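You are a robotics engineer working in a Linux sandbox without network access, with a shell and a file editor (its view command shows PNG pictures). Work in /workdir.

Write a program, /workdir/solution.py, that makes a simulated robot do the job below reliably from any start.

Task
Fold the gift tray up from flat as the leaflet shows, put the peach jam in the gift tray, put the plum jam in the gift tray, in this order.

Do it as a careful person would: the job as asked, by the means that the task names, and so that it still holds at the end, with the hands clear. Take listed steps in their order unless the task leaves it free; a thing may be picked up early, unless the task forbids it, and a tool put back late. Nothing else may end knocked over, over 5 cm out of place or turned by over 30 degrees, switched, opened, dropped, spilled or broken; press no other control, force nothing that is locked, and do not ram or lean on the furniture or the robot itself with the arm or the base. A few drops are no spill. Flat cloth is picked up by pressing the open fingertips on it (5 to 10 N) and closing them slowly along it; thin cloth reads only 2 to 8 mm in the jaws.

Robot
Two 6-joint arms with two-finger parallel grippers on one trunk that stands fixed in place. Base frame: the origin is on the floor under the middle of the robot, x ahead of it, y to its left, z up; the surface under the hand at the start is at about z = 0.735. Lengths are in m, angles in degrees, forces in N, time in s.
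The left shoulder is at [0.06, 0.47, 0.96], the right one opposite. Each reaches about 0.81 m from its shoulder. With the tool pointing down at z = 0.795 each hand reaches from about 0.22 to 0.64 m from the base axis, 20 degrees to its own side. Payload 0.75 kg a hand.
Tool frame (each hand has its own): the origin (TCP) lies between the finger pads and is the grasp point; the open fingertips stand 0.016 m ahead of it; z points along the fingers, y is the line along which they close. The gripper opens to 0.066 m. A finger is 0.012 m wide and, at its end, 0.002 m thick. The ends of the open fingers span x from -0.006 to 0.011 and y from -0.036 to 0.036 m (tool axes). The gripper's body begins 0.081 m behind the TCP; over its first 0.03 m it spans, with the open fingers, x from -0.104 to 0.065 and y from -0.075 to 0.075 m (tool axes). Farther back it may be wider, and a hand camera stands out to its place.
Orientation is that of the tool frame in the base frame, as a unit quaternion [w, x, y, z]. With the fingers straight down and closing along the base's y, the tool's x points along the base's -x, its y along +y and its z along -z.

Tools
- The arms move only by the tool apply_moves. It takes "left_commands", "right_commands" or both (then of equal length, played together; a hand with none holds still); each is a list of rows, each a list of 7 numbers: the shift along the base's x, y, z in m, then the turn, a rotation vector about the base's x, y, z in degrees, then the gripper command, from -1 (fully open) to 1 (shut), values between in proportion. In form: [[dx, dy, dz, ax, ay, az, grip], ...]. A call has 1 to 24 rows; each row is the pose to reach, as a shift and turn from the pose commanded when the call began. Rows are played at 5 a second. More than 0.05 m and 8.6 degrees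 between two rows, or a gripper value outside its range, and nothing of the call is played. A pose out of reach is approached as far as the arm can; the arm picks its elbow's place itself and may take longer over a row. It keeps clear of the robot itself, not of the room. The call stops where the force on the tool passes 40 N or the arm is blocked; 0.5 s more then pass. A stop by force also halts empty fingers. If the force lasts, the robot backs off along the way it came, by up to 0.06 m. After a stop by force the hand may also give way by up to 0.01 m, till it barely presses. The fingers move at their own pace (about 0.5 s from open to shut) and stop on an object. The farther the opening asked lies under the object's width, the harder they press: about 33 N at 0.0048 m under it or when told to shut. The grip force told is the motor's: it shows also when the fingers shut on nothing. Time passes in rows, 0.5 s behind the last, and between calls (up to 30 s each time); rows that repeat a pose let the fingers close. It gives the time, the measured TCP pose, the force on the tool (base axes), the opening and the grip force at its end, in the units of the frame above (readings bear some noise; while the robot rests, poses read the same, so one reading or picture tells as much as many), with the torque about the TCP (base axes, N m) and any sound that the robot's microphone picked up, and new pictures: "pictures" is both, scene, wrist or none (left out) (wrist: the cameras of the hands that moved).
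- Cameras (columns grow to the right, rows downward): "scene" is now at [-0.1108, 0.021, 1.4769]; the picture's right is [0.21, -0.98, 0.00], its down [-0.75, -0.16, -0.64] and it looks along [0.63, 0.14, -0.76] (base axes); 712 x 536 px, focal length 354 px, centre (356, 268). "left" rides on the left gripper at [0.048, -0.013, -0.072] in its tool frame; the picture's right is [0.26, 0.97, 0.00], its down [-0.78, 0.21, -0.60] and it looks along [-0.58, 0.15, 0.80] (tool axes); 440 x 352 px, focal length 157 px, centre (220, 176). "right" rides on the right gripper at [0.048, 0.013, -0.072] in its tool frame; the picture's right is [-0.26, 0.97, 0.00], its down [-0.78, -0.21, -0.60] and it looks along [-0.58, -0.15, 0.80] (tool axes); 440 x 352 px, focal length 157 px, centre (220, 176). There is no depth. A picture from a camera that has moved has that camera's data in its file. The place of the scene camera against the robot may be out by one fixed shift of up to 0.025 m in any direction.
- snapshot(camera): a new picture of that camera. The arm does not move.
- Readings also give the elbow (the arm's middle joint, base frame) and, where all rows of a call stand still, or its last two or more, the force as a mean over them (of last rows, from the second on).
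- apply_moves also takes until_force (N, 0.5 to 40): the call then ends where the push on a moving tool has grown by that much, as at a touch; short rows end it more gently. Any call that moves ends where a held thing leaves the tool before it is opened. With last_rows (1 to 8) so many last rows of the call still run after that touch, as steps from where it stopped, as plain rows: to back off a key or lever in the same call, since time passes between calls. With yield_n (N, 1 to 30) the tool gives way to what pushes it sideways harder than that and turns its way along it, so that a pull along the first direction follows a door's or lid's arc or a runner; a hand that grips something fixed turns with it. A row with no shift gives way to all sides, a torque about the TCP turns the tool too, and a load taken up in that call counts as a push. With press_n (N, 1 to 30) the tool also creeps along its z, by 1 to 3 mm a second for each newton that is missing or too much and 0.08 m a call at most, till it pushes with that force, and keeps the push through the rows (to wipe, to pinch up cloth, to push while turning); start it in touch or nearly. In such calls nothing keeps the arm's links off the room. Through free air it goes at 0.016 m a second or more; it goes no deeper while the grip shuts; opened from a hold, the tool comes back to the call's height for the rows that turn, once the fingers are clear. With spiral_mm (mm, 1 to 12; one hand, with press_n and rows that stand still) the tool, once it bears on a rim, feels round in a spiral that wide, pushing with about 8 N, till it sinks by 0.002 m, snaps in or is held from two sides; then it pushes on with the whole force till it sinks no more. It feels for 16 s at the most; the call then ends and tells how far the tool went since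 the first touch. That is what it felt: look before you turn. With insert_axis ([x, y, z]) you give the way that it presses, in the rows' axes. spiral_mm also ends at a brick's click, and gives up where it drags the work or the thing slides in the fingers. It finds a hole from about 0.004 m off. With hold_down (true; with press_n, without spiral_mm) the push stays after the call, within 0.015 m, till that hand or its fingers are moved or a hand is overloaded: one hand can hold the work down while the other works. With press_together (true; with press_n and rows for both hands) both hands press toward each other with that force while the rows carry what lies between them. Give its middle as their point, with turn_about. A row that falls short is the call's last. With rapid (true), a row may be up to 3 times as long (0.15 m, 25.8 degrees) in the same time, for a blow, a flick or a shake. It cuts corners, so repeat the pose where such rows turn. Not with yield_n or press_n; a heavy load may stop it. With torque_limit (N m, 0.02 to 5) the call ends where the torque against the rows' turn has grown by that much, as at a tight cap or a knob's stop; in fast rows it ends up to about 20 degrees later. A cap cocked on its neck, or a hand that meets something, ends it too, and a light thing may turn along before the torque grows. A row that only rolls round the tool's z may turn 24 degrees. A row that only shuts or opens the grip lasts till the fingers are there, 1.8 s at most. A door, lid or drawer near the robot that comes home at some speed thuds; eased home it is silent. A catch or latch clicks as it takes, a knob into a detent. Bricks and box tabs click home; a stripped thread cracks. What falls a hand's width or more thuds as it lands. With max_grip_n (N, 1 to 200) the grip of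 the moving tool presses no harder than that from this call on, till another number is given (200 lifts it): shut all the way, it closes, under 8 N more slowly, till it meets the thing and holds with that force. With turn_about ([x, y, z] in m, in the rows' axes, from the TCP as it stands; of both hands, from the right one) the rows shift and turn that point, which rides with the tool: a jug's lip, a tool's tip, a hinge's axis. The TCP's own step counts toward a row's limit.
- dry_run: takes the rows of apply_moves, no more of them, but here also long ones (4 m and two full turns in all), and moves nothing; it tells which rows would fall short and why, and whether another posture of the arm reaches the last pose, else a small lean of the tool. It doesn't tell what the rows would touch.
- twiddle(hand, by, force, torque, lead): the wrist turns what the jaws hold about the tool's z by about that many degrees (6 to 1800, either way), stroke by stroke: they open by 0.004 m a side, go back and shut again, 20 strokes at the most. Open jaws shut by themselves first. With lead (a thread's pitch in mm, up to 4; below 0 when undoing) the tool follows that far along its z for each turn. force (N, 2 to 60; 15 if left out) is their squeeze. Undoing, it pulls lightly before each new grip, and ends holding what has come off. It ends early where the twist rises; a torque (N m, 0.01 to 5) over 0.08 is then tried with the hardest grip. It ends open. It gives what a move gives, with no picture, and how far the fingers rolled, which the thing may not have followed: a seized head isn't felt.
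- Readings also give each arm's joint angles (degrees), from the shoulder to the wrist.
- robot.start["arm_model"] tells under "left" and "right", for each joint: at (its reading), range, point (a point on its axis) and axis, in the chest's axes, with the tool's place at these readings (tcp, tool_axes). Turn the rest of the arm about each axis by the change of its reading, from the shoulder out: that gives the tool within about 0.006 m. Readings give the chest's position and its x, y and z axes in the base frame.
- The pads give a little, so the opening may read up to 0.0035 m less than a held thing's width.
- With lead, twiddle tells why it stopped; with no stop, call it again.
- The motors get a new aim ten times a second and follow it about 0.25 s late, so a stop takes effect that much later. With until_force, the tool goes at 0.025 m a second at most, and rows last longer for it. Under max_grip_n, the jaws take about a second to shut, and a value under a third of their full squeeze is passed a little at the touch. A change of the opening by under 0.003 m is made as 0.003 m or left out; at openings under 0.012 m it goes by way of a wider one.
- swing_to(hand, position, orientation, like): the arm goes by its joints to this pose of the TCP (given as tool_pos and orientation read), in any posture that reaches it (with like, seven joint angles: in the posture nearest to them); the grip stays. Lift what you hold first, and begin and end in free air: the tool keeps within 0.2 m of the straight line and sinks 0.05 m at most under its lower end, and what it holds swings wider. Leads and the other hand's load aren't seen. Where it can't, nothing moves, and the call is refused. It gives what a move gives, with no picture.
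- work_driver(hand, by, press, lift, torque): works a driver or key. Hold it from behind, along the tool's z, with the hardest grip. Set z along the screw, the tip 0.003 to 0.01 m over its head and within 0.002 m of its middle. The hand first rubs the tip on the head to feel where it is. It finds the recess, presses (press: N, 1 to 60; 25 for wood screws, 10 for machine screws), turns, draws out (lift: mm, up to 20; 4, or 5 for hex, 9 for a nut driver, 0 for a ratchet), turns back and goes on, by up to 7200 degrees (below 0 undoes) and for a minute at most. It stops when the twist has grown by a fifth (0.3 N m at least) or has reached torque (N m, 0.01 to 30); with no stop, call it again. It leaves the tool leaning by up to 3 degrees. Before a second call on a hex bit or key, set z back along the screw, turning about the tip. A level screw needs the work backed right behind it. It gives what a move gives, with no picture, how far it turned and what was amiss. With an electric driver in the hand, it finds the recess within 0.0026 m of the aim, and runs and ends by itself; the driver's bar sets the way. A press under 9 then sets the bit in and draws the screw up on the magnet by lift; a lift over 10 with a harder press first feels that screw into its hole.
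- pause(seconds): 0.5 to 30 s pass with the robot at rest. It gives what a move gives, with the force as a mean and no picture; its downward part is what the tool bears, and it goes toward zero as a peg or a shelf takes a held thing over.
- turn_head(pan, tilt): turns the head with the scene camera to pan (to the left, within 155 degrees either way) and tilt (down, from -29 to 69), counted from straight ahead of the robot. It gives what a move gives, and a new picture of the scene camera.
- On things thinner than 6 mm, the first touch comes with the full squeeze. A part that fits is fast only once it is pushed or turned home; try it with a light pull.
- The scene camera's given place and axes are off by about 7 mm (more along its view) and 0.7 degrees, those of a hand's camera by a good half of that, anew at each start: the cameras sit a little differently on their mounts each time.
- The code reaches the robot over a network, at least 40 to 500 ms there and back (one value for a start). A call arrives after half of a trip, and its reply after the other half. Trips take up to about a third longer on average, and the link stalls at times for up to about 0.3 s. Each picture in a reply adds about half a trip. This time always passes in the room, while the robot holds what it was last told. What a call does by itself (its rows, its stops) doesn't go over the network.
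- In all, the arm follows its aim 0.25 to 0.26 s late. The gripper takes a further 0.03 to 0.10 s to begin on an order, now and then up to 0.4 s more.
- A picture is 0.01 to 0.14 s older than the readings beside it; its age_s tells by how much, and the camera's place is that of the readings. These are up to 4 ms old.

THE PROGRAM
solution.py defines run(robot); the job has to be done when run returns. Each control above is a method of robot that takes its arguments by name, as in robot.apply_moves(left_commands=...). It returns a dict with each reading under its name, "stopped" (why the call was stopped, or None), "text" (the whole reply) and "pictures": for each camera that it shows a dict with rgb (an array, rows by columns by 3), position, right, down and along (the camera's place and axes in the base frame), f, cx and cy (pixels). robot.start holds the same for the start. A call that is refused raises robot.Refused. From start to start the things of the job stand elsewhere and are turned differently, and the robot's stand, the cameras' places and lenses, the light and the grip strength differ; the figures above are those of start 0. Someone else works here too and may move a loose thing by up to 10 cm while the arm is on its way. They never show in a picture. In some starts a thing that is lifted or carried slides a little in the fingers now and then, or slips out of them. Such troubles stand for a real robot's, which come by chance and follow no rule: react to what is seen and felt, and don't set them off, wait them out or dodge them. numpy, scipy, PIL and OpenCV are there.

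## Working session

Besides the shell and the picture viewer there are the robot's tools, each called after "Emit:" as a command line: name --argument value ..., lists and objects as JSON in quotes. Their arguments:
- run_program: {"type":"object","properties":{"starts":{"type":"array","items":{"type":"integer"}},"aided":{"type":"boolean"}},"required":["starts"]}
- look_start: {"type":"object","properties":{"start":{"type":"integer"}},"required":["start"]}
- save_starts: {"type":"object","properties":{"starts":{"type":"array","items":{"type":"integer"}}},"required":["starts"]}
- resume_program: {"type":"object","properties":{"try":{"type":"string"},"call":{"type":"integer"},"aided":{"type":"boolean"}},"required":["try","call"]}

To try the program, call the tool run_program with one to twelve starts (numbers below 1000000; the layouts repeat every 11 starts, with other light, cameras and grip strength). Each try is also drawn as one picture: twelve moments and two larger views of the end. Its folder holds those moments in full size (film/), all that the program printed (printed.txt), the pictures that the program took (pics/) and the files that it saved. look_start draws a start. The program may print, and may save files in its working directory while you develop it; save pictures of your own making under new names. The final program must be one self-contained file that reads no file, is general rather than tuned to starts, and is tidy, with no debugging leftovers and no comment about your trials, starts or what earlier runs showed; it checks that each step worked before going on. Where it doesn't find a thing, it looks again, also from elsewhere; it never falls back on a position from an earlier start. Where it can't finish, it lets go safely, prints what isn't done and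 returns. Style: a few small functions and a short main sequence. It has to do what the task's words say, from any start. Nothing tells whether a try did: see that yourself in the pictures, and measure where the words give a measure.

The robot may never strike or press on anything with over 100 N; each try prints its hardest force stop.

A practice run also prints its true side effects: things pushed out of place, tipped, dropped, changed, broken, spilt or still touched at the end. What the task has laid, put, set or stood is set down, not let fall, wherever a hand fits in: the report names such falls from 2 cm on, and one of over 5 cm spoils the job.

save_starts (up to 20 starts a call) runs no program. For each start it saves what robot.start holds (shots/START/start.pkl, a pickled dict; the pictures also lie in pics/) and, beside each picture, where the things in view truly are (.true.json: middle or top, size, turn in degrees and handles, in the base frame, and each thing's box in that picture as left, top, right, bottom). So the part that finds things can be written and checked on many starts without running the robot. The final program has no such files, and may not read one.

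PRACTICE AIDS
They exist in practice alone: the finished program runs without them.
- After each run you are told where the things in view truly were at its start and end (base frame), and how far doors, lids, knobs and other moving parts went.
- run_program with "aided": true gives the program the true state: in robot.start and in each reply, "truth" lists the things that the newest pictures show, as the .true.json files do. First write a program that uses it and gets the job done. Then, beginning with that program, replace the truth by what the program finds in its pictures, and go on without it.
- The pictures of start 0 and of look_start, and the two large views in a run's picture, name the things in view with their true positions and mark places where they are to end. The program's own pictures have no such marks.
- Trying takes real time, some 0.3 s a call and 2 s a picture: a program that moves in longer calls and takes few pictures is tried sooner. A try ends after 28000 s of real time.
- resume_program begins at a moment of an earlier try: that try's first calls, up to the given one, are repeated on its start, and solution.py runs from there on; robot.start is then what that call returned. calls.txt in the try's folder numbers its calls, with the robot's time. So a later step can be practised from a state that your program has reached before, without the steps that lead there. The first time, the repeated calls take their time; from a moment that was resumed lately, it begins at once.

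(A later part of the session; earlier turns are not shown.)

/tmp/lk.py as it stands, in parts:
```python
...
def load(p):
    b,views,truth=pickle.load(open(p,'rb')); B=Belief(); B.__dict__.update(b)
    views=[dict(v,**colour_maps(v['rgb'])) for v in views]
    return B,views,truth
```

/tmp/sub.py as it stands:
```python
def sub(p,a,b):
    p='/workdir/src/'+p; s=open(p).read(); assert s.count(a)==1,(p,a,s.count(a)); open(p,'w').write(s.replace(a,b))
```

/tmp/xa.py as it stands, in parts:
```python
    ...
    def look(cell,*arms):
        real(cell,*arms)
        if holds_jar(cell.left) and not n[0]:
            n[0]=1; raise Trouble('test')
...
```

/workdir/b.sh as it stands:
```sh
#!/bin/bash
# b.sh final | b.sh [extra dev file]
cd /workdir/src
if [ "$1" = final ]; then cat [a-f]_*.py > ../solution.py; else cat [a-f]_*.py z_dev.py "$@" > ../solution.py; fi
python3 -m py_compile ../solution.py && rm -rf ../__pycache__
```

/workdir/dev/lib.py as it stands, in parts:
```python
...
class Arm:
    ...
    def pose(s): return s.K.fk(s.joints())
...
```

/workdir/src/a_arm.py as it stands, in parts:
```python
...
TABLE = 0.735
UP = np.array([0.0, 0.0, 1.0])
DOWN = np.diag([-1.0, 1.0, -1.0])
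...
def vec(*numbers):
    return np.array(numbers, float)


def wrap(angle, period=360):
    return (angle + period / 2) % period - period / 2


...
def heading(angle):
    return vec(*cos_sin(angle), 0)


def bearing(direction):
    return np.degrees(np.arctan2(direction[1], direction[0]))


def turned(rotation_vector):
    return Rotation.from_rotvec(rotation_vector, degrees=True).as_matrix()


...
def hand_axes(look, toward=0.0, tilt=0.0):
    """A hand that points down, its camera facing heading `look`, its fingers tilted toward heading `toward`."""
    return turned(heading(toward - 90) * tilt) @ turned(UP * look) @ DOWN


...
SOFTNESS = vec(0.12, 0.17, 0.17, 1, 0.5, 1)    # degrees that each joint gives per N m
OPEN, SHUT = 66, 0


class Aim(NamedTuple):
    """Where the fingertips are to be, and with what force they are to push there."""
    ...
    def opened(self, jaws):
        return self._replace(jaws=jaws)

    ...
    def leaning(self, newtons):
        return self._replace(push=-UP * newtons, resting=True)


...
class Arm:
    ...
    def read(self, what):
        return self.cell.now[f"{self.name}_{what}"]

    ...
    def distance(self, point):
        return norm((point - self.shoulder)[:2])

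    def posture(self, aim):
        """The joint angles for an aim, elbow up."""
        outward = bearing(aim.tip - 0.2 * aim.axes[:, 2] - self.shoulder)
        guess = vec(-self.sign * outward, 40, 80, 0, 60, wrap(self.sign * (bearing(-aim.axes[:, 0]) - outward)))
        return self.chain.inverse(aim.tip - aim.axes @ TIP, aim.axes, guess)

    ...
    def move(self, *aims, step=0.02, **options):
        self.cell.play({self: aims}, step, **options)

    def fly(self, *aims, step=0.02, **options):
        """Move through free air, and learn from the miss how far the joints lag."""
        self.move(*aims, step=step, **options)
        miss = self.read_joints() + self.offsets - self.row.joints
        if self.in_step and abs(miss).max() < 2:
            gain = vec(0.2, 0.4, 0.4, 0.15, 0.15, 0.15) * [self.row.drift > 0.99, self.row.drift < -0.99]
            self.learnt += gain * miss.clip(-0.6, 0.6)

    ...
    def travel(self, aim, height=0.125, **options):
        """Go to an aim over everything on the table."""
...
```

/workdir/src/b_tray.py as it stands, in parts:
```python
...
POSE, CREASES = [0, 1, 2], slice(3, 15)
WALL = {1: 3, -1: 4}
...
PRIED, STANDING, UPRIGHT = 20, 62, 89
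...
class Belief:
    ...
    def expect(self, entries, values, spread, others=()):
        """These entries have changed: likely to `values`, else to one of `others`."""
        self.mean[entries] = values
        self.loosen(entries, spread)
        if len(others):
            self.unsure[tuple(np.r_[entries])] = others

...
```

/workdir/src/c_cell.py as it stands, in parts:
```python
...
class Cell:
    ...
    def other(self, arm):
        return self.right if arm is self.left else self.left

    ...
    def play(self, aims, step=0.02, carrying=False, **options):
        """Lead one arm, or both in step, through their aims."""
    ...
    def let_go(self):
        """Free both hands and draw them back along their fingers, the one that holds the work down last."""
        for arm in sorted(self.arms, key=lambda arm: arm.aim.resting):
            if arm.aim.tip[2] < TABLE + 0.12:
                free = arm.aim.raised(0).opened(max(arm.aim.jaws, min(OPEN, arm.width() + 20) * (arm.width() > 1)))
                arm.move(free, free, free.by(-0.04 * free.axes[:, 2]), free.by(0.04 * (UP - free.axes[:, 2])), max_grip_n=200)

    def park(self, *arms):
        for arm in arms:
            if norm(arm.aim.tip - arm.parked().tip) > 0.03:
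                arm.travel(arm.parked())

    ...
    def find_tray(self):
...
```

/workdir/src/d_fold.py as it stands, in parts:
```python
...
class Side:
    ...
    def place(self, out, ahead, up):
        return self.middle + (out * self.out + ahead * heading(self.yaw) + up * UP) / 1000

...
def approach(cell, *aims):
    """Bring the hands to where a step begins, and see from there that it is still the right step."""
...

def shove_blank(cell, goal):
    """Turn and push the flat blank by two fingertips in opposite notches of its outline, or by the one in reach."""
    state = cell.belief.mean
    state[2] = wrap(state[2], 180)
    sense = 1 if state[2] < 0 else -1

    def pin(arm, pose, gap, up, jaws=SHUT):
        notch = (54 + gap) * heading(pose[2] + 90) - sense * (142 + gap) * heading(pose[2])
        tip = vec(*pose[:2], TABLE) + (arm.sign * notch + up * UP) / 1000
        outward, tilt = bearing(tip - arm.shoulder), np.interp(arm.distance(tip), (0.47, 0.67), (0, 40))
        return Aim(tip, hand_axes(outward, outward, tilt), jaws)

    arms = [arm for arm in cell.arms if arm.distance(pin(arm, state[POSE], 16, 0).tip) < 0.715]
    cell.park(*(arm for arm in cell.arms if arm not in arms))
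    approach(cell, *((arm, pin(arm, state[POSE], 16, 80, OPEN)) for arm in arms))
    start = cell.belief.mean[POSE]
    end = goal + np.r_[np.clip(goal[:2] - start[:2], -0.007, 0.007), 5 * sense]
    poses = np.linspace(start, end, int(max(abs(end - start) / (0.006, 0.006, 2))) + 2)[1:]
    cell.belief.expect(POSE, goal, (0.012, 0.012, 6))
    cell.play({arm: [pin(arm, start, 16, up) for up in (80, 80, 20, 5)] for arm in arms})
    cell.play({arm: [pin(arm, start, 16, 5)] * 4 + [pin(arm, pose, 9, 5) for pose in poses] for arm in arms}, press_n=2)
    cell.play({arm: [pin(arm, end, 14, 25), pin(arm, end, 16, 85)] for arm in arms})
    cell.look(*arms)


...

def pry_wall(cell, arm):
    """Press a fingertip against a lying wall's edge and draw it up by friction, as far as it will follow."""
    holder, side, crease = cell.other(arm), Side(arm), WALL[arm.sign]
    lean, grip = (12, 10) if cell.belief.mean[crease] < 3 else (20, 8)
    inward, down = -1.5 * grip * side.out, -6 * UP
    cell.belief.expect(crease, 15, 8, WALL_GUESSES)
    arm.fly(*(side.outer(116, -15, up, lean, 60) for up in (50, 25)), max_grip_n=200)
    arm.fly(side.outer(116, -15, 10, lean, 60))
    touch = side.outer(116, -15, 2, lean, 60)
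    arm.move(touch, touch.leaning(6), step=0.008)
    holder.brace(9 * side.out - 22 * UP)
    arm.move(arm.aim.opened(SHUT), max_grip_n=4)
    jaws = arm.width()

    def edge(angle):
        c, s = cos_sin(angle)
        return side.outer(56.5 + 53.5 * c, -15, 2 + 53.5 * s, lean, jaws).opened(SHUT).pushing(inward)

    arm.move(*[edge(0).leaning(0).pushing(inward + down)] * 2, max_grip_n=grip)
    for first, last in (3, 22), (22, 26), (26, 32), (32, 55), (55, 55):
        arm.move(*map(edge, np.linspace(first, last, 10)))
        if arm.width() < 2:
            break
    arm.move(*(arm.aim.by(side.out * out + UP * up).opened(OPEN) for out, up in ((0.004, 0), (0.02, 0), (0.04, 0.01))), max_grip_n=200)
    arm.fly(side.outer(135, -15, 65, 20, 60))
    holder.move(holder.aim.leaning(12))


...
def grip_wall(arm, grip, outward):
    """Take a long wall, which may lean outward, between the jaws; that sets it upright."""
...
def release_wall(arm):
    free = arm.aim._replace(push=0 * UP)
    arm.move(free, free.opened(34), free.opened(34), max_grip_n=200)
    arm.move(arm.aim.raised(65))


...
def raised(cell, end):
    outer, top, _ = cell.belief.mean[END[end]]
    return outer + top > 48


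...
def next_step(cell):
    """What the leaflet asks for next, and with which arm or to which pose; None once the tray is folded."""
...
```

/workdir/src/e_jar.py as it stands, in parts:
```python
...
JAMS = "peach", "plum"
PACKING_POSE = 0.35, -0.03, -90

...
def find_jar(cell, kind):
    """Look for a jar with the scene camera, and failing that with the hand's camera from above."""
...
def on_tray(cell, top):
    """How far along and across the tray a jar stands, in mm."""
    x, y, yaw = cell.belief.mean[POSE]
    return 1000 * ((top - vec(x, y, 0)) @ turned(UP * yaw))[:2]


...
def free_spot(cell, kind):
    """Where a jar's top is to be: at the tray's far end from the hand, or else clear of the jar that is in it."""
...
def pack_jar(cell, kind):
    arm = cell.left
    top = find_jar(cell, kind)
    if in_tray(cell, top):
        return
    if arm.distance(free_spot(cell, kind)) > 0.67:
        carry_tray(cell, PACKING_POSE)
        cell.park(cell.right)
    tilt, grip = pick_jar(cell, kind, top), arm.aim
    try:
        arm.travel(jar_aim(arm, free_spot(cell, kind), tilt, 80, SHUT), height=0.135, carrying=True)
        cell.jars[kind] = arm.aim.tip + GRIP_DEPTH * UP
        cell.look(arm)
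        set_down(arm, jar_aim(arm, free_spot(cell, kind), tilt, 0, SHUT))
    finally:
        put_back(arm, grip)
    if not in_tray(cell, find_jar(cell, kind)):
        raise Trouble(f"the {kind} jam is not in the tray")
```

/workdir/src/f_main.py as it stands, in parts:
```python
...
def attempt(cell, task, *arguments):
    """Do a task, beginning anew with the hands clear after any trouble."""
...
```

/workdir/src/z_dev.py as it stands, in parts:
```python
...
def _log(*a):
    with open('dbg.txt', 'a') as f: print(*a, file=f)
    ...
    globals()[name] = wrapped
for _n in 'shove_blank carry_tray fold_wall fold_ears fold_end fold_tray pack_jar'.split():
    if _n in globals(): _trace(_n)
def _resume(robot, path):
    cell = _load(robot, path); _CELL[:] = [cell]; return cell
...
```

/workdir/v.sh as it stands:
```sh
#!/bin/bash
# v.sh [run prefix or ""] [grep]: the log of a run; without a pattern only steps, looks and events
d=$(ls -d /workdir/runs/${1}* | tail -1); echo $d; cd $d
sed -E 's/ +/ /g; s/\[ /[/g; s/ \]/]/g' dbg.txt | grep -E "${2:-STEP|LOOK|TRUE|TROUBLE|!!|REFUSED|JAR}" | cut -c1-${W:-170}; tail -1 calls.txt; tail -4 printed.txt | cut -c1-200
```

```bash
cd /workdir; W=330 ./v.sh 098_start7 "." | sed -n '14,30p' | cut -c1-260; grep -B5 -m1 "TROUBLE.*reach" runs/098_start5/dbg.txt | sed -E 's/ +/ /g' | cut -c1-220
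```

```text
 LOOK #15 slr agr 0.95 0.65 (345 -42 -16) [-1.5 -0.8 -2.] [-1.2 -1.9 1.]
 TRUE (334 -44 -16) 
 LOOK #15 slr agr 0.95 0.65 (348 -46 -16) w-:3 e++:2 e+-:3 e-+:-2 o+:3 o-:-2 [-1.9 -2.1 -1.9] [-2. -2.4 0.9]
 TRUE (334 -44 -16) 
TROUBLE #15 shove_blank the tray is not as expected
 #16 l let_go [-159 71 160] d [-1 -2 -1] F6 w65.9 | (334 -44 -16) 
 #17 r let_go [148 -82 157] d [0 0 4] F7 w65.9 | (334 -44 -16) 
STEP #17 fold_tray
 #18 l park [-221 426 245] d [0 -1 -1] F5 w65.9 | (334 -44 -16) 
 #19 r park [43 -371 245] d [2 0 0] F11 w65.9 | (334 -44 -16) 
 LOOK #20 s agr 0.98 0.99 (352 -58 -16) e-+:4 [0. 0. 0.] [0. 0. 0.]
 TRUE (334 -44 -16) 
STEP #20 shove_blank
 #21 !! left hand out of reach, approached as far as the arm can: row 17 (row 17: the arm would meet the robot's body; short by 0.004 m and 0.0 degrees)
 #21 l approach [-157 70 84] d [0 0 0] F4 w65.9 | (334 -44 -16) 
TROUBLE #21 shove_blank a pose is out of reach
TROUBLE #21 fold_tray a pose is out of reach
 TRUE (466 -80 -12) 
STEP #32 shove_blank
 #33 l approach [ 92 113 125] d [ 18 -11 -17] F6 w0.0 | (466 -80 -12) 
 #35 !! left hand out of reach, approached as far as the arm can: row 12 (row 12: the arm would meet the other arm; short by 0.01 m and 0.0 degrees)
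 #35 l approach [-127 88 105] d [0 0 0] F24 w65.9 | (466 -80 -12) 
TROUBLE #35 shove_blank a pose is out of reach
```

```bash
cd /workdir; cat > /tmp/ed.py <<'EOF'
exec(open('/tmp/sub.py').read())
f='d_fold.py'
sub(f,"""        return Aim(tip, hand_axes(outward, outward, tilt), jaws)
""","""        off_trunk = turned(vec(0, np.interp(tip[0], (0.17, 0.27), (30, 0)), 0))
        return Aim(tip, off_trunk @ hand_axes(outward, outward, tilt), jaws)
""")
EOF
python3 /tmp/ed.py; ./b.sh /tmp/xd.py; python3 -c "
exec(open('/workdir/src/a_arm.py').read())
print(turned(vec(0,30,0))@DOWN[:,2])"
cat > /tmp/mk.py <<'EOF'
import sys
st,sx,sy=sys.argv[1:4]
open('/tmp/xe.py','w').write('''
def run(robot):
    cell=_resume(robot,'/workdir/runs/095_start1203/state%s.pkl')
    cell.park(*cell.arms)
    sh=vec(%s,%s,0); arm=cell.right; p=vec(*cell.belief.mean[:2],TABLE)
    def aim(p,up):
        o=bearing(p-arm.shoulder); return Aim(p+UP*up/1000,hand_axes(o,o,np.interp(arm.distance(p),(0.47,0.67),(0,30))),SHUT)
    arm.travel(aim(p,80)); arm.fly(aim(p,20)); arm.move(aim(p,4),aim(p,4).leaning(0),aim(p,4).leaning(8))
    arm.move(aim(p+sh,4).leaning(8),step=0.008); arm.move(aim(p+sh,4).leaning(0),aim(p+sh,90))
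    cell.park(arm); _log('=== moved')
    try:
        step=next_step(cell); step[0](cell,*step[1:])
    except Trouble as t: print('surprise:',t); cell.let_go()
    print(attempt(cell,fold_tray))
    cell.park(*cell.arms)
'''%(st,sx,sy))
EOF
```

```text
[-0.5        0.        -0.8660254]
```

Emit:
run_program --starts '[7]' --aided true

```text
start 7: the program ran to its end; ended at 225 s after 115 calls; force stops 0; side effects: none; picture: runs/099_start7/film.png
truly, at the start (base frame, m): gift tray middle [0.42, -0.04, 0.736], turned 162.0 degrees; peach jam middle [0.447, 0.326, 0.782], turned -121.0 degrees; gift tray inside top [0.419, -0.044, 0.738], turned 162.0 degrees; plum jam middle [0.532, 0.256, 0.782], turned -141.0 degrees; gift tray right back ear middle [0.286, -0.082, 0.736], turned to -0.0 degrees (shut 90.0, open 0.0); gift tray right outer wall middle [0.306, -0.003, 0.736], turned to 0.0 degrees (shut 90.0, open 0.0); gift tray back wall middle [0.394, -0.119, 0.736], turned to -0.0 degrees (shut 90.0, open 0.0); gift tray right wall top middle [0.278, 0.007, 0.736], turned to -0.0 degrees (shut 90.0, open 0.0); gift tray right inner wall middle [0.25, 0.016, 0.736], turned to -0.0 degrees (shut 90.0, open 0.0); gift tray right front ear middle [0.337, 0.073, 0.736], turned to -0.0 degrees (shut 90.0, open 0.0); gift tray front wall middle [0.447, 0.039, 0.736], turned to -0.0 degrees (shut 90.0, open 0.0); gift tray left back ear middle [0.503, -0.154, 0.736], turned to 0.0 degrees (shut 90.0, open 0.0); gift tray left outer wall middle [0.534, -0.078, 0.736], turned to 0.0 degrees (shut 90.0, open 0.0); small jam board middle [0.49, 0.291, 0.741], turned -129.0 degrees; gift tray left front ear middle [0.555, 0.001, 0.736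], turned to -0.0 degrees (shut 90.0, open 0.0); gift tray left wall top middle [0.562, -0.088, 0.736], turned to -0.0 degrees (shut 90.0, open 0.0)
truly, at the end (base frame, m): gift tray middle [0.336, -0.042, 0.736], turned 164.0 degrees; peach jam middle [0.447, 0.326, 0.782], turned -121.0 degrees; gift tray inside top [0.335, -0.046, 0.738], turned 164.0 degrees; plum jam middle [0.532, 0.256, 0.782], turned -141.0 degrees; gift tray right front ear middle [0.248, 0.068, 0.737], turned to 0.0 degrees (shut 90.0, open 0.0); gift tray right wall top middle [0.192, -0.002, 0.737], turned to -0.0 degrees (shut 90.0, open 0.0); gift tray right outer wall middle [0.221, -0.01, 0.737], turned to 0.2 degrees (shut 90.0, open 0.0); gift tray right inner wall middle [0.164, 0.006, 0.737], turned to -0.0 degrees (shut 90.0, open 0.0); gift tray front wall middle [0.359, 0.038, 0.737], turned to 0.0 degrees (shut 90.0, open 0.0); gift tray right back ear middle [0.204, -0.09, 0.737], turned to 0.0 degrees (shut 90.0, open 0.0); gift tray back wall middle [0.314, -0.122, 0.737], turned to 0.1 degrees (shut 90.0, open 0.0); gift tray left front ear middle [0.469, 0.006, 0.737], turned to 0.0 degrees (shut 90.0, open 0.0); gift tray left outer wall middle [0.452, -0.075, 0.737], turned to 0.1 degrees (shut 90.0, open 0.0); gift tray left back ear middle [0.424, -0.152, 0.737], turned to 0.0 degrees (shut 90.0, open 0.0); gift tray left wall top middle [0.48, -0.083, 0.737], turned to -0.0 degrees (shut 90.0, open 0.0); gift tray left inner wall middle [0.509, -0.091, 0.737], turned to -0.0 degrees (shut 90.0, open 0.0)
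truly, parts that move: gift tray right back ear turns from 90 (shut) to 0 (open) degrees: -0 at the start, -0 to -0 on the way, 0 at the end; gift tray right outer wall turns from 90 (shut) to 0 (open) degrees: 0 at the start, 0 to 0.3 on the way, 0.2 at the end; gift tray back wall turns from 90 (shut) to 0 (open) degrees: -0 at the start, -0 to 0.1 on the way, 0.1 at the end; gift tray right wall top turns from 90 (shut) to 0 (open) degrees: -0 at the start, -0 to -0 on the way, -0 at the end; gift tray right inner wall turns from 90 (shut) to 0 (open) degrees: -0 at the start, -0 to -0 on the way, -0 at the end; gift tray right front ear turns from 90 (shut) to 0 (open) degrees: -0 at the start, -0 to -0 on the way, 0 at the end; gift tray front wall turns from 90 (shut) to 0 (open) degrees: -0 at the start, -0 to -0 on the way, 0 at the end; gift tray left back ear turns from 90 (shut) to 0 (open) degrees: 0 at the start, 0 to 0 on the way, 0 at the end
surprise: the tray is not as expected
Beginning anew: a pose is out of reach
Beginning anew: a pose is out of reach
Beginning anew: a pose is out of reach
Beginning anew: a pose is out of reach
Beginning anew: a pose is out of reach
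Beginning anew: a pose is out of reach
Beginning anew: a pose is out of reach
Beginning anew: a pose is out of reach
Beginning anew: a pose is out of reach
Beginning anew: a pose is out of reach
Beginning anew: a pose is out of reach
Beginning anew: a pose is out of reach
Beginning anew: a pose is out of reach
Beginning anew: a pose is out of reach
Beginning anew: a pose is out of reach
False
```

```bash
cd /workdir; python3 /tmp/mk.py 058 0.09 0.04; ./b.sh /tmp/xe.py
```

```text
(no output)
```

Emit:
resume_program --try "095_start1203" --call 58 --aided true

```text
start 1203: the program ran to its end; ended at 529 s after 182 calls; force stops 0; side effects: none; picture: runs/100_start1203/film.png
truly, at the start (base frame, m): gift tray middle [0.496, -0.041, 0.736], turned -59.0 degrees; peach jam middle [0.385, 0.29, 0.782], turned -121.0 degrees; gift tray inside top [0.5, -0.039, 0.738], turned -59.0 degrees; plum jam middle [0.47, 0.22, 0.782], turned -141.0 degrees; small jam board middle [0.428, 0.255, 0.741], turned -129.0 degrees; gift tray left inner wall middle [0.404, 0.113, 0.736], turned to -0.0 degrees (shut 90.0, open 0.0); gift tray front wall middle [0.425, -0.084, 0.736], turned to -0.0 degrees (shut 90.0, open 0.0); gift tray left front ear middle [0.367, 0.015, 0.736], turned to -0.0 degrees (shut 90.0, open 0.0); gift tray left wall top middle [0.419, 0.087, 0.736], turned to -0.0 degrees (shut 90.0, open 0.0); gift tray left back ear middle [0.508, 0.099, 0.736], turned to 0.0 degrees (shut 90.0, open 0.0); gift tray left outer wall middle [0.435, 0.062, 0.736], turned to 0.0 degrees (shut 90.0, open 0.0); gift tray right front ear middle [0.485, -0.181, 0.736], turned to -0.0 degrees (shut 90.0, open 0.0); gift tray right outer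 wall middle [0.558, -0.144, 0.736], turned to 0.0 degrees (shut 90.0, open 0.0); gift tray right wall top middle [0.573, -0.17, 0.736], turned to -0.0 degrees (shut 90.0, open 0.0); gift tray back wall middle [0.568, 0.002, 0.736], turned to -0.0 degrees (shut 90.0, open 0.0); gift tray right inner wall middle [0.589, -0.195, 0.736], turned to -0.0 degrees (shut 90.0, open 0.0)
truly, at the end (base frame, m): gift tray middle [0.344, -0.046, 0.736], turned -89.0 degrees; peach jam middle [0.385, 0.29, 0.782], turned -121.0 degrees; gift tray inside top [0.348, -0.046, 0.738], turned -89.0 degrees; plum jam middle [0.47, 0.22, 0.782], turned -141.0 degrees; small jam board middle [0.428, 0.255, 0.741], turned -129.0 degrees; gift tray right wall top middle [0.345, -0.136, 0.79], turned to 87.9 degrees (shut 90.0, open 0.0); gift tray right outer wall middle [0.345, -0.14, 0.763], turned to 89.5 degrees (shut 90.0, open 0.0); gift tray right inner wall middle [0.345, -0.133, 0.764], turned to 91.3 degrees (shut 90.0, open 0.0); gift tray right front ear middle [0.313, -0.137, 0.762], turned to 89.5 degrees (shut 90.0, open 0.0); gift tray left wall top middle [0.343, 0.044, 0.79], turned to 89.2 degrees (shut 90.0, open 0.0); gift tray left outer wall middle [0.343, 0.047, 0.763], turned to 89.5 degrees (shut 90.0, open 0.0); gift tray back wall middle [0.401, -0.046, 0.763], turned to 89.4 degrees (shut 90.0, open 0.0); gift tray front wall middle [0.288, -0.047, 0.763], turned to 90.2 degrees (shut 90.0, open 0.0); gift tray left inner wall middle [0.343, 0.04, 0.764], turned to 90.1 degrees (shut 90.0, open 0.0); gift tray left front ear middle [0.311, 0.044, 0.762], turned to 89.5 degrees (shut 90.0, open 0.0)
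truly, parts that move: gift tray left inner wall turns from 90 (shut) to 0 (open) degrees: -0 at the start, -0 to 104 on the way, 90.1 at the end; gift tray front wall turns from 90 (shut) to 0 (open) degrees: -0 at the start, -0 to 158.7 on the way, 90.2 at the end; gift tray left front ear turns from 90 (shut) to 0 (open) degrees: -0 at the start, -71.4 to 139.6 on the way, 89.5 at the end; gift tray left wall top turns from 90 (shut) to 0 (open) degrees: -0 at the start, -0.1 to 98.7 on the way, 89.2 at the end; gift tray left back ear turns from 90 (shut) to 0 (open) degrees: 0 at the start, -42.1 to 142.8 on the way, 89.5 at the end; gift tray left outer wall turns from 90 (shut) to 0 (open) degrees: 0 at the start, 0 to 90.5 on the way, 89.5 at the end; gift tray right front ear turns from 90 (shut) to 0 (open) degrees: -0 at the start, -71.4 to 137.2 on the way, 89.5 at the end; gift tray right outer wall turns from 90 (shut) to 0 (open) degrees: 0 at the start, 0 to 90.5 on the way, 89.5 at the end
surprise: the tray is not as expected
True
```

```bash
cd /workdir; python3 /tmp/mk.py 196 -0.09 0.03; ./b.sh /tmp/xe.py
```

```text
(no output)
```

Emit:
resume_program --try "095_start1203" --call 196 --aided true

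```text
start 1203: the program ran to its end; ended at 709 s after 152 calls; force stops 0; side effects: none; picture: runs/101_start1203/film.png
truly, at the start (base frame, m): gift tray middle [0.496, -0.041, 0.736], turned -59.0 degrees; peach jam middle [0.385, 0.29, 0.782], turned -121.0 degrees; gift tray inside top [0.5, -0.039, 0.738], turned -59.0 degrees; plum jam middle [0.47, 0.22, 0.782], turned -141.0 degrees; small jam board middle [0.428, 0.255, 0.741], turned -129.0 degrees; gift tray left inner wall middle [0.404, 0.113, 0.736], turned to -0.0 degrees (shut 90.0, open 0.0); gift tray front wall middle [0.425, -0.084, 0.736], turned to -0.0 degrees (shut 90.0, open 0.0); gift tray left front ear middle [0.367, 0.015, 0.736], turned to -0.0 degrees (shut 90.0, open 0.0); gift tray left wall top middle [0.419, 0.087, 0.736], turned to -0.0 degrees (shut 90.0, open 0.0); gift tray left back ear middle [0.508, 0.099, 0.736], turned to 0.0 degrees (shut 90.0, open 0.0); gift tray left outer wall middle [0.435, 0.062, 0.736], turned to 0.0 degrees (shut 90.0, open 0.0); gift tray right front ear middle [0.485, -0.181, 0.736], turned to -0.0 degrees (shut 90.0, open 0.0); gift tray right outer wall middle [0.558, -0.144, 0.736], turned to 0.0 degrees (shut 90.0, open 0.0); gift tray right wall top middle [0.573, -0.17, 0.736], turned to -0.0 degrees (shut 90.0, open 0.0); gift tray back wall middle [0.568, 0.002, 0.736], turned to -0.0 degrees (shut 90.0, open 0.0); gift tray right inner wall middle [0.589, -0.195, 0.736], turned to -0.0 degrees (shut 90.0, open 0.0)
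truly, at the end (base frame, m): gift tray middle [0.276, -0.022, 0.736], turned -86.0 degrees; peach jam middle [0.385, 0.29, 0.782], turned -121.0 degrees; gift tray inside top [0.28, -0.022, 0.738], turned -86.0 degrees; plum jam middle [0.47, 0.22, 0.782], turned -141.0 degrees; small jam board middle [0.428, 0.255, 0.741], turned -129.0 degrees; gift tray right inner wall middle [0.289, -0.201, 0.737], turned to -0.0 degrees (shut 90.0, open 0.0); gift tray right wall top middle [0.287, -0.171, 0.737], turned to 0.1 degrees (shut 90.0, open 0.0); gift tray right outer wall middle [0.285, -0.142, 0.737], turned to 0.0 degrees (shut 90.0, open 0.0); gift tray right back ear middle [0.315, -0.111, 0.762], turned to 86.4 degrees (shut 90.0, open 0.0); gift tray right front ear middle [0.251, -0.119, 0.762], turned to 78.8 degrees (shut 90.0, open 0.0); gift tray left wall top middle [0.269, 0.068, 0.79], turned to 89.2 degrees (shut 90.0, open 0.0); gift tray left back ear middle [0.301, 0.07, 0.762], turned to 89.5 degrees (shut 90.0, open 0.0); gift tray left outer wall middle [0.269, 0.071, 0.763], turned to 89.4 degrees (shut 90.0, open 0.0); gift tray left inner wall middle [0.27, 0.064, 0.764], turned to 90.0 degrees (shut 90.0, open 0.0)
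truly, parts that move: gift tray left inner wall turns from 90 (shut) to 0 (open) degrees: -0 at the start, -0 to 104.3 on the way, 90 at the end; gift tray front wall turns from 90 (shut) to 0 (open) degrees: -0 at the start, -0 to 94.5 on the way, 89.6 at the end; gift tray left front ear turns from 90 (shut) to 0 (open) degrees: -0 at the start, -39.1 to 138.6 on the way, 89.5 at the end; gift tray left wall top turns from 90 (shut) to 0 (open) degrees: -0 at the start, -0.1 to 99.3 on the way, 89.2 at the end; gift tray left back ear turns from 90 (shut) to 0 (open) degrees: 0 at the start, -72.5 to 146.5 on the way, 89.5 at the end; gift tray left outer wall turns from 90 (shut) to 0 (open) degrees: 0 at the start, 0 to 90.5 on the way, 89.4 at the end; gift tray right front ear turns from 90 (shut) to 0 (open) degrees: -0 at the start, -39.1 to 136.7 on the way, 78.8 at the end; gift tray right outer wall turns from 90 (shut) to 0 (open) degrees: 0 at the start, 0 to 1.2 on the way, 0 at the end
surprise: the tray has changed
Beginning anew: a pose is out of reach
Beginning anew: a pose is out of reach
Beginning anew: a pose is out of reach
Beginning anew: a pose is out of reach
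Beginning anew: a pose is out of reach
Beginning anew: a pose is out of reach
Beginning anew: a pose is out of reach
Beginning anew: a pose is out of reach
Beginning anew: a pose is out of reach
Beginning anew: a pose is out of reach
Beginning anew: a pose is out of reach
Beginning anew: a pose is out of reach
Beginning anew: a pose is out of reach
Beginning anew: a pose is out of reach
Beginning anew: a pose is out of reach
False
```

```bash
cd /workdir; for r in 099_start7 101_start1203; do grep -B3 -m2 -E "TROUBLE #[0-9]+ (shove_blank|carry_tray).*reach" runs/$r/dbg.txt | sed -E 's/ +/ /g' | cut -c1-200; done; python3 - <<'PY'
import pickle
s=pickle.load(open('/workdir/shots/0/start.pkl','rb'))
print([k for k in s]); print({k:v for k,v in s['arm_model']['left'].items() if k in('range','point')})
PY
```

```text
 #26 !! left hand out of reach, approached as far as the arm can: row 4 (row 4: the arm would meet the robot's body; short by 0.028 m and 1.0 degrees)
 #26 l shove_blank [-214 125 76] d [0 0 0] F10 w0.0 | (336 -42 -16) 
 #26 r shove_blank [ 54 -94 61] d [0 0 0] F5 w0.0 | (336 -42 -16) 
TROUBLE #26 shove_blank a pose is out of reach
--
STEP #35 shove_blank
 #36 !! left hand out of reach, approached as far as the arm can: row 17 (row 17: the arm would meet the robot's body; short by 0.008 m and 0.0 degrees)
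 #36 l approach [-157 68 88] d [0 0 0] F5 w65.9 | (336 -42 -16) 
TROUBLE #36 shove_blank a pose is out of reach
 TRUE (276 -22 -86) w+:89 w-:90 e++:86 e+-:79 e-+:90 e--:90 o-:89 t-:89 i-:90
 #218 !! right hand out of reach, approached as far as the arm can: row 4 (row 4: the arm would meet the robot's body; short by 0.016 m and 0.0 degrees)
 #218 r grip_wall [ 0 -62 55] d [0 0 0] F5 w39.5 | (276 -22 -86) w+:89 w-:90 e++:86 e+-:79 e-+:90 e--:90 o-:89 t-:89 i-:90
TROUBLE #218 carry_tray a pose is out of reach
--
 TRUE (276 -22 -86) w+:89 w-:90 e++:86 e+-:79 e-+:90 e--:90 o-:89 t-:89 i-:90
 #227 !! right hand out of reach, approached as far as the arm can: row 4 (row 4: the arm would meet the robot's body; short by 0.014 m and 0.0 degrees)
 #227 r grip_wall [ -1 -61 54] d [0 0 0] F5 w39.5 | (276 -22 -86) w+:89 w-:90 e++:86 e+-:79 e-+:90 e--:90 o-:89 t-:89 i-:90
TROUBLE #227 carry_tray a pose is out of reach
['stopped', 'text', 'clock', 'left_tool_pos', 'left_orientation', 'left_wrist_force', 'left_wrist_torque', 'left_gripper_width', 'left_gripper_force', 'left_joint angles', 'left_elbow', 'right_tool_pos', 'right_orientation', 'right_wrist_force', 'right_wrist_torque', 'right_gripper_width', 'right_gripper_force', 'right_joint angles', 'right_elbow', 'chest position', 'chest axes', 'head pan, tilt', 'pictures', 'arm_model']
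{'range': [[-175.0, 175.0], [-104.0, 70.0], [0.0, 0.0], [2.0, 178.0], [-175.0, 175.0], [-105.0, 126.0], [-175.0, 175.0]], 'point': [[0.06, 0.47, -0.048], [0.06, 0.47, 0.0], [0.06, 0.47, 0.0], [0.1451, 0.448, 0.2929], [0.3386, 0.3981, 0.3023], [0.4353, 0.3732, 0.3069], [0.4343, 0.3735, 0.2022]]}
```

```bash
cd /workdir; cp -r src /tmp/src_bak1; cat > /tmp/ed.py <<'EOF'
exec(open('/tmp/sub.py').read())
s=open('/workdir/src/d_fold.py').read()
a=s.index('def shove_blank'); b=s.index('def pry_wall')
new='''def reaching(arm, place, up, most_tilt):
    """The shut fingers `up` mm over a place on the table, tilted away from the shoulder to reach far."""
    tip = vec(*place[:2], TABLE + up / 1000)
    outward = bearing(tip - arm.shoulder)
    return Aim(tip, hand_axes(outward, outward, np.interp(arm.distance(tip), (0.47, 0.67), (0, most_tilt))), SHUT)


def drag_tray(cell, goal, along=0):
    """Draw the tray back within reach, by a fingertip that presses on its floor `along` mm from the middle."""
    arm = cell.left if cell.belief.mean[1] > 0 else cell.right

    def finger(pose, up):
        return reaching(arm, pose[:2] + along / 1000 * heading(cell.belief.mean[2])[:2], up, 30)

    cell.park(cell.other(arm))
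    approach(cell, (arm, finger(cell.belief.mean, 90).opened(OPEN)))
    start, end = finger(cell.belief.mean, 4), finger(goal, 4)
    cell.belief.expect(POSE, [*goal[:2], cell.belief.mean[2]], (0.015, 0.015, 10))
    arm.fly(*[start.raised(86)] * 3, start.raised(16))
    arm.move(start, start.leaning(0), start.leaning(8), end.leaning(8), end.leaning(0), step=0.008)
    arm.move(end.raised(86))
    cell.find_tray()


def shove_blank(cell, goal):
    """Turn and push the flat blank by two fingertips in opposite notches of its outline."""
    state, arms = cell.belief.mean, cell.arms
    state[2] = wrap(state[2], 180)
    sense = 1 if state[2] < 0 else -1

    def pin(arm, pose, gap, up):
        notch = (54 + gap) * heading(pose[2] + 90) - sense * (142 + gap) * heading(pose[2])
        return reaching(arm, pose[:2] + arm.sign * notch[:2] / 1000, up, 40)

    if not all(arm.reaches(pin(arm, state, 16, 0).tip, 0.715) for arm in arms):
        return drag_tray(cell, goal)
    approach(cell, *((arm, pin(arm, state, 16, 80).opened(OPEN)) for arm in arms))
    start = cell.belief.mean[POSE]
    end = goal + np.r_[np.clip(goal[:2] - start[:2], -0.007, 0.007), 5 * sense]
    poses = np.linspace(start, end, int(max(abs(end - start) / (0.006, 0.006, 2))) + 2)[1:]
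    cell.belief.expect(POSE, goal, (0.012, 0.012, 6))
    cell.play({arm: [pin(arm, start, 16, up) for up in (80, 80, 20, 5)] for arm in arms})
    cell.play({arm: [pin(arm, start, 16, 5)] * 4 + [pin(arm, pose, 9, 5) for pose in poses] for arm in arms}, press_n=2)
    cell.play({arm: [pin(arm, end, 14, 25), pin(arm, end, 16, 85)] for arm in arms})
    cell.look(*arms)


def carry_tray(cell, goal):
    """Lift the tray a little by a standing wall, and set it down in another pose."""
    state = cell.belief.mean
    side = -1 if state[WALL[-1]] > STANDING else 1
    arm, flip = cell.right if side < 0 else cell.left, 180 * (state[2] < -105)

    def grip(pose, up):
        tip = vec(*pose[:2], TABLE) + (57 * side * heading(pose[2] + 90) + up * UP) / 1000
        return Aim(tip, hand_axes(pose[2] + flip), SHUT)

    if not arm.reaches(grip(state, 0).tip, 0.58) and norm(state[:2] - goal[:2]) > 0.025:
        return drag_tray(cell, goal)
    cell.park(cell.other(arm))
    approach(cell, (arm, grip(state, 90).opened(40)))
    start = cell.belief.mean[POSE]
    way = goal - start
    poses = [start + way * (t ** 3, t ** 3, t) + vec(0.02 * np.sin(np.pi * t), 0, 0)
             for t in np.linspace(0, 1, int(max(abs(way) / (0.02, 0.02, 5))) + 2)]
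    grip_wall(arm, grip(start, 25), side * heading(start[2] + 90))
    cell.belief.expect([*POSE, WALL[side]], [*goal, 89], (0.01, 0.01, 4, 4))
    arm.move(*(grip(pose, 40) for pose in poses), grip(goal, 25), carrying=True)
    release_wall(arm)
    cell.look(arm)


'''
open('/workdir/src/d_fold.py','w').write(s[:a]+new+s[b:])
sub('a_arm.py','''    def posture(self, aim):''','''    def reaches(self, point, limit):
        return self.distance(point) < limit and norm(point[:2]) > TRUNK_CLEARANCE

    def posture(self, aim):''')
sub('a_arm.py','''OPEN, SHUT = 66, 0
''','''TRUNK_CLEARANCE = 0.25                         # from the base's axis to the fingertips
OPEN, SHUT = 66, 0
''')
sub('e_jar.py','''PACKING_POSE = 0.35, -0.03, -90''','''PACKING_PLACE = 0.35, -0.03''')
sub('e_jar.py','''    if arm.distance(free_spot(cell, kind)) > 0.67:
        carry_tray(cell, PACKING_POSE)
        cell.park(cell.right)
''','''    if not arm.reaches(free_spot(cell, kind), 0.67):
        drag_tray(cell, PACKING_PLACE, on_tray(cell, free_spot(cell, kind))[0])
        top = find_jar(cell, kind)
''')
EOF
python3 /tmp/ed.py; ./b.sh; cat > /tmp/t11.py <<'EOF'
import numpy as np
exec(open('/workdir/src/a_arm.py').read())
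L=[(.42,-.012,-66),(.464,-.081,-64),(.418,-.121,35),(.482,-.06,-79),(.496,-.041,-59),(.441,-.145,56),(.468,-.049,126),(.42,-.04,162),(.451,-.083,97),(.451,-.143,-86),(.462,-.069,-54)]
for x,y,a in L:
    a=wrap(a,180); s=1 if a<0 else -1; n=(70*heading(a+90)-s*158*heading(a))[:2]/1000
    print([(round(norm(vec(x,y)+k*n-(0.06,.47*k)),3),round(norm(vec(x,y)+k*n),3)) for k in (1,-1)])
EOF
python3 /tmp/t11.py | sed 's/np.float64//g'
```

```text
[((0.474), (0.449)), ((0.46), (0.459))]
[((0.549), (0.467)), ((0.464), (0.534))]
[((0.63), (0.508)), ((0.336), (0.425))]
[((0.586), (0.532)), ((0.453), (0.499))]
[((0.536), (0.492)), ((0.525), (0.559))]
[((0.606), (0.472)), ((0.383), (0.518))]
[((0.511), (0.448)), ((0.511), (0.549))]
[((0.457), (0.301)), ((0.581), (0.57))]
[((0.587), (0.508)), ((0.407), (0.471))]
[((0.637), (0.51)), ((0.371), (0.497))]
[((0.52), (0.437)), ((0.496), (0.552))]
```

```bash
cd /workdir; sed -i "s/'shove_blank carry_tray/'drag_tray shove_blank carry_tray/" src/z_dev.py; ./b.sh /tmp/xd.py
```

```text
(no output)
```

Emit:
run_program --starts '[7,5,4]' --aided true

```text
start 7: the program ran to its end; ended at 75 s after 39 calls; force stops 0; side effects: none; picture: runs/102_start7/film.png
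truly, at the start (base frame, m): gift tray middle [0.42, -0.04, 0.736], turned 162.0 degrees; peach jam middle [0.447, 0.326, 0.782], turned -121.0 degrees; gift tray inside top [0.419, -0.044, 0.738], turned 162.0 degrees; plum jam middle [0.532, 0.256, 0.782], turned -141.0 degrees; gift tray right back ear middle [0.286, -0.082, 0.736], turned to -0.0 degrees (shut 90.0, open 0.0); gift tray right outer wall middle [0.306, -0.003, 0.736], turned to 0.0 degrees (shut 90.0, open 0.0); gift tray back wall middle [0.394, -0.119, 0.736], turned to -0.0 degrees (shut 90.0, open 0.0); gift tray right wall top middle [0.278, 0.007, 0.736], turned to -0.0 degrees (shut 90.0, open 0.0); gift tray right inner wall middle [0.25, 0.016, 0.736], turned to -0.0 degrees (shut 90.0, open 0.0); gift tray right front ear middle [0.337, 0.073, 0.736], turned to -0.0 degrees (shut 90.0, open 0.0); gift tray front wall middle [0.447, 0.039, 0.736], turned to -0.0 degrees (shut 90.0, open 0.0); gift tray left back ear middle [0.503, -0.154, 0.736], turned to 0.0 degrees (shut 90.0, open 0.0); gift tray left outer wall middle [0.534, -0.078, 0.736], turned to 0.0 degrees (shut 90.0, open 0.0); small jam board middle [0.49, 0.291, 0.741], turned -129.0 degrees; gift tray left front ear middle [0.555, 0.001, 0.736], turned to -0.0 degrees (shut 90.0, open 0.0); gift tray left wall top middle [0.562, -0.088, 0.736], turned to -0.0 degrees (shut 90.0, open 0.0)
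truly, at the end (base frame, m): gift tray middle [0.421, -0.066, 0.737], turned 177.0 degrees; peach jam middle [0.447, 0.326, 0.782], turned -121.0 degrees; gift tray inside top [0.421, -0.07, 0.738], turned 177.0 degrees; plum jam middle [0.532, 0.256, 0.782], turned -141.0 degrees; gift tray right wall top middle [0.272, -0.058, 0.737], turned to -0.1 degrees (shut 90.0, open 0.0); gift tray right inner wall middle [0.242, -0.056, 0.737], turned to 0.1 degrees (shut 90.0, open 0.0); gift tray left inner wall middle [0.6, -0.075, 0.737], turned to 0.1 degrees (shut 90.0, open 0.0); gift tray left wall top middle [0.571, -0.074, 0.737], turned to -0.1 degrees (shut 90.0, open 0.0); gift tray right front ear middle [0.311, 0.022, 0.737], turned to 0.0 degrees (shut 90.0, open 0.0); gift tray right outer wall middle [0.302, -0.059, 0.737], turned to -0.0 degrees (shut 90.0, open 0.0); gift tray left outer wall middle [0.541, -0.072, 0.737], turned to 0.0 degrees (shut 90.0, open 0.0); gift tray left back ear middle [0.531, -0.153, 0.737], turned to 0.0 degrees (shut 90.0, open 0.0); gift tray right back ear middle [0.303, -0.141, 0.737], turned to 0.0 degrees (shut 90.0, open 0.0); gift tray left front ear middle [0.54, 0.01, 0.737], turned to 0.0 degrees (shut 90.0, open 0.0); gift tray front wall middle [0.426, 0.017, 0.737], turned to 0.0 degrees (shut 90.0, open 0.0); gift tray back wall middle [0.417, -0.149, 0.737], turned to 0.0 degrees (shut 90.0, open 0.0)
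truly, parts that move: gift tray right back ear turns from 90 (shut) to 0 (open) degrees: -0 at the start, -0 to -0 on the way, 0 at the end; gift tray right outer wall turns from 90 (shut) to 0 (open) degrees: 0 at the start, 0 to 0.3 on the way, -0 at the end; gift tray back wall turns from 90 (shut) to 0 (open) degrees: -0 at the start, -0 to -0 on the way, 0 at the end; gift tray right wall top turns from 90 (shut) to 0 (open) degrees: -0 at the start, -0.1 to -0 on the way, -0.1 at the end; gift tray right inner wall turns from 90 (shut) to 0 (open) degrees: -0 at the start, -0 to 0.1 on the way, 0.1 at the end; gift tray right front ear turns from 90 (shut) to 0 (open) degrees: -0 at the start, -0 to -0 on the way, 0 at the end; gift tray front wall turns from 90 (shut) to 0 (open) degrees: -0 at the start, -0 to -0 on the way, 0 at the end; gift tray left back ear turns from 90 (shut) to 0 (open) degrees: 0 at the start, 0 to 0 on the way, 0 at the end
surprise: the tray is not as expected
at fold_wall (421 -66 -3)

start 5: the program ran to its end; ended at 102 s after 55 calls; force stops 0; side effects: none; picture: runs/102_start5/film.png
truly, at the start (base frame, m): gift tray middle [0.441, -0.145, 0.736], turned 56.0 degrees; peach jam middle [0.42, 0.238, 0.782], turned -74.0 degrees; gift tray inside top [0.438, -0.143, 0.738], turned 56.0 degrees; plum jam middle [0.529, 0.253, 0.782], turned -94.0 degrees; gift tray back wall middle [0.373, -0.098, 0.736], turned to -0.0 degrees (shut 90.0, open 0.0); gift tray left back ear middle [0.309, -0.194, 0.736], turned to 0.0 degrees (shut 90.0, open 0.0); gift tray left outer wall middle [0.374, -0.244, 0.736], turned to 0.0 degrees (shut 90.0, open 0.0); gift tray left wall top middle [0.357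, -0.269, 0.736], turned to -0.0 degrees (shut 90.0, open 0.0); gift tray right back ear middle [0.438, -0.004, 0.736], turned to -0.0 degrees (shut 90.0, open 0.0); gift tray left inner wall middle [0.341, -0.293, 0.736], turned to -0.0 degrees (shut 90.0, open 0.0); gift tray front wall middle [0.51, -0.192, 0.736], turned to -0.0 degrees (shut 90.0, open 0.0); gift tray right outer wall middle [0.509, -0.046, 0.736], turned to 0.0 degrees (shut 90.0, open 0.0); gift tray left front ear middle [0.445, -0.286, 0.736], turned to -0.0 degrees (shut 90.0, open 0.0); gift tray right wall top middle [0.526, -0.021, 0.736], turned to -0.0 degrees (shut 90.0, open 0.0); gift tray right front ear middle [0.573, -0.096, 0.736], turned to -0.0 degrees (shut 90.0, open 0.0); gift tray right inner wall middle [0.542, 0.003, 0.736], turned to -0.0 degrees (shut 90.0, open 0.0)
truly, at the end (base frame, m): gift tray middle [0.424, -0.059, 0.737], turned 1.0 degrees; peach jam middle [0.42, 0.238, 0.782], turned -74.0 degrees; plum jam middle [0.529, 0.253, 0.782], turned -94.0 degrees; gift tray left back ear middle [0.308, 0.02, 0.737], turned to 0.0 degrees (shut 90.0, open 0.0); gift tray left inner wall middle [0.244, -0.063, 0.737], turned to 0.1 degrees (shut 90.0, open 0.0); gift tray left wall top middle [0.274, -0.062, 0.737], turned to -0.1 degrees (shut 90.0, open 0.0); gift tray left outer wall middle [0.304, -0.062, 0.737], turned to 0.0 degrees (shut 90.0, open 0.0); gift tray right front ear middle [0.54, -0.139, 0.737], turned to 0.0 degrees (shut 90.0, open 0.0); gift tray right wall top middle [0.573, -0.057, 0.737], turned to 0.1 degrees (shut 90.0, open 0.0); gift tray right outer wall middle [0.544, -0.057, 0.737], turned to -0.0 degrees (shut 90.0, open 0.0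); gift tray right inner wall middle [0.603, -0.056, 0.737], turned to 0.0 degrees (shut 90.0, open 0.0); gift tray left front ear middle [0.311, -0.143, 0.737], turned to 0.0 degrees (shut 90.0, open 0.0); gift tray right back ear middle [0.537, 0.024, 0.737], turned to 0.0 degrees (shut 90.0, open 0.0); gift tray front wall middle [0.425, -0.143, 0.737], turned to 0.2 degrees (shut 90.0, open 0.0); gift tray back wall middle [0.422, 0.024, 0.737], turned to 0.1 degrees (shut 90.0, open 0.0); leaflet middle [0.806, -0.168, 0.868], turned -82.0 degrees
truly, parts that move: gift tray back wall turns from 90 (shut) to 0 (open) degrees: -0 at the start, -0 to 0.1 on the way, 0.1 at the end; gift tray left back ear turns from 90 (shut) to 0 (open) degrees: 0 at the start, 0 to 0 on the way, 0 at the end; gift tray left outer wall turns from 90 (shut) to 0 (open) degrees: 0 at the start, 0 to 0 on the way, 0 at the end; gift tray left wall top turns from 90 (shut) to 0 (open) degrees: -0 at the start, -0.3 to -0 on the way, -0.1 at the end; gift tray right back ear turns from 90 (shut) to 0 (open) degrees: -0 at the start, -0 to -0 on the way, 0 at the end; gift tray left inner wall turns from 90 (shut) to 0 (open) degrees: -0 at the start, -0 to 0.3 on the way, 0.1 at the end; gift tray front wall turns from 90 (shut) to 0 (open) degrees: -0 at the start, -0 to 0.2 on the way, 0.2 at the end; gift tray right outer wall turns from 90 (shut) to 0 (open) degrees: 0 at the start, 0 to 0 on the way, -0 at the end
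surprise: the tray is not as expected
Beginning anew: a pose is out of reach
at fold_wall (424 -59 1)

start 4: the program ran to its end; ended at 129 s after 64 calls; force stops 0; side effects: none; picture: runs/102_start4/film.png
truly, at the start (base frame, m): gift tray middle [0.496, -0.041, 0.736], turned -59.0 degrees; peach jam middle [0.385, 0.29, 0.782], turned -121.0 degrees; gift tray inside top [0.5, -0.039, 0.738], turned -59.0 degrees; plum jam middle [0.47, 0.22, 0.782], turned -141.0 degrees; gift tray front wall middle [0.425, -0.084, 0.736], turned to -0.0 degrees (shut 90.0, open 0.0); gift tray left front ear middle [0.367, 0.015, 0.736], turned to -0.0 degrees (shut 90.0, open 0.0); gift tray left outer wall middle [0.435, 0.062, 0.736], turned to 0.0 degrees (shut 90.0, open 0.0); gift tray right front ear middle [0.485, -0.181, 0.736], turned to -0.0 degrees (shut 90.0, open 0.0); gift tray left wall top middle [0.419, 0.087, 0.736], turned to -0.0 degrees (shut 90.0, open 0.0); gift tray left inner wall middle [0.404, 0.113, 0.736], turned to -0.0 degrees (shut 90.0, open 0.0); small jam board middle [0.428, 0.255, 0.741], turned -129.0 degrees; gift tray right outer wall middle [0.558, -0.144, 0.736], turned to 0.0 degrees (shut 90.0, open 0.0); gift tray back wall middle [0.568, 0.002, 0.736], turned to -0.0 degrees (shut 90.0, open 0.0); gift tray left back ear middle [0.508, 0.099, 0.736], turned to 0.0 degrees (shut 90.0, open 0.0); gift tray right wall top middle [0.573, -0.17, 0.736], turned to -0.0 degrees (shut 90.0, open 0.0); gift tray right inner wall middle [0.589, -0.195, 0.736], turned to -0.0 degrees (shut 90.0, open 0.0)
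truly, at the end (base frame, m): gift tray middle [0.42, -0.054, 0.737], turned -3.0 degrees; peach jam middle [0.385, 0.29, 0.782], turned -121.0 degrees; plum jam middle [0.471, 0.221, 0.782], turned -141.0 degrees; gift tray left front ear middle [0.301, -0.129, 0.737], turned to 0.0 degrees (shut 90.0, open 0.0); gift tray right back ear middle [0.539, 0.02, 0.737], turned to -0.0 degrees (shut 90.0, open 0.0); gift tray left inner wall middle [0.241, -0.043, 0.737], turned to 0.1 degrees (shut 90.0, open 0.0); gift tray left wall top middle [0.27, -0.045, 0.737], turned to -0.1 degrees (shut 90.0, open 0.0); gift tray left outer wall middle [0.3, -0.047, 0.737], turned to 0.0 degrees (shut 90.0, open 0.0); gift tray right wall top middle [0.57, -0.063, 0.737], turned to 0.3 degrees (shut 90.0, open 0.0); gift tray right outer wall middle [0.54, -0.062, 0.737], turned to -0.0 degrees (shut 90.0, open 0.0); gift tray right inner wall middle [0.599, -0.065, 0.737], turned to 0.2 degrees (shut 90.0, open 0.0); gift tray back wall middle [0.425, 0.029, 0.737], turned to 0.1 degrees (shut 90.0, open 0.0); gift tray left back ear middle [0.311, 0.034, 0.737], turned to 0.0 degrees (shut 90.0, open 0.0); gift tray right front ear middle [0.529, -0.143, 0.737], turned to 0.0 degrees (shut 90.0, open 0.0); gift tray front wall middle [0.415, -0.137, 0.737], turned to 0.1 degrees (shut 90.0, open 0.0); leaflet middle [0.844, -0.06, 0.868], turned -86.0 degrees
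truly, parts that move: gift tray front wall turns from 90 (shut) to 0 (open) degrees: -0 at the start, -0 to 0.2 on the way, 0.1 at the end; gift tray left front ear turns from 90 (shut) to 0 (open) degrees: -0 at the start, -0 to -0 on the way, 0 at the end; gift tray left outer wall turns from 90 (shut) to 0 (open) degrees: 0 at the start, 0 to 0.1 on the way, 0 at the end; gift tray right front ear turns from 90 (shut) to 0 (open) degrees: -0 at the start, -0 to 0.2 on the way, 0 at the end; gift tray left wall top turns from 90 (shut) to 0 (open) degrees: -0 at the start, -0.3 to 0.3 on the way, -0.1 at the end; gift tray left inner wall turns from 90 (shut) to 0 (open) degrees: -0 at the start, -0 to 0.3 on the way, 0.1 at the end; gift tray right outer wall turns from 90 (shut) to 0 (open) degrees: 0 at the start, 0 to 0.1 on the way, -0 at the end; gift tray back wall turns from 90 (shut) to 0 (open) degrees: -0 at the start, -0 to 0.1 on the way, 0.1 at the end
surprise: the tray is not as expected
Beginning anew: a pose is out of reach
at fold_wall (420 -54 -3)
```

```bash
cd /workdir; python3 /tmp/mk.py 196 -0.09 0.03; ./b.sh /tmp/xe.py
```

```text
(no output)
```

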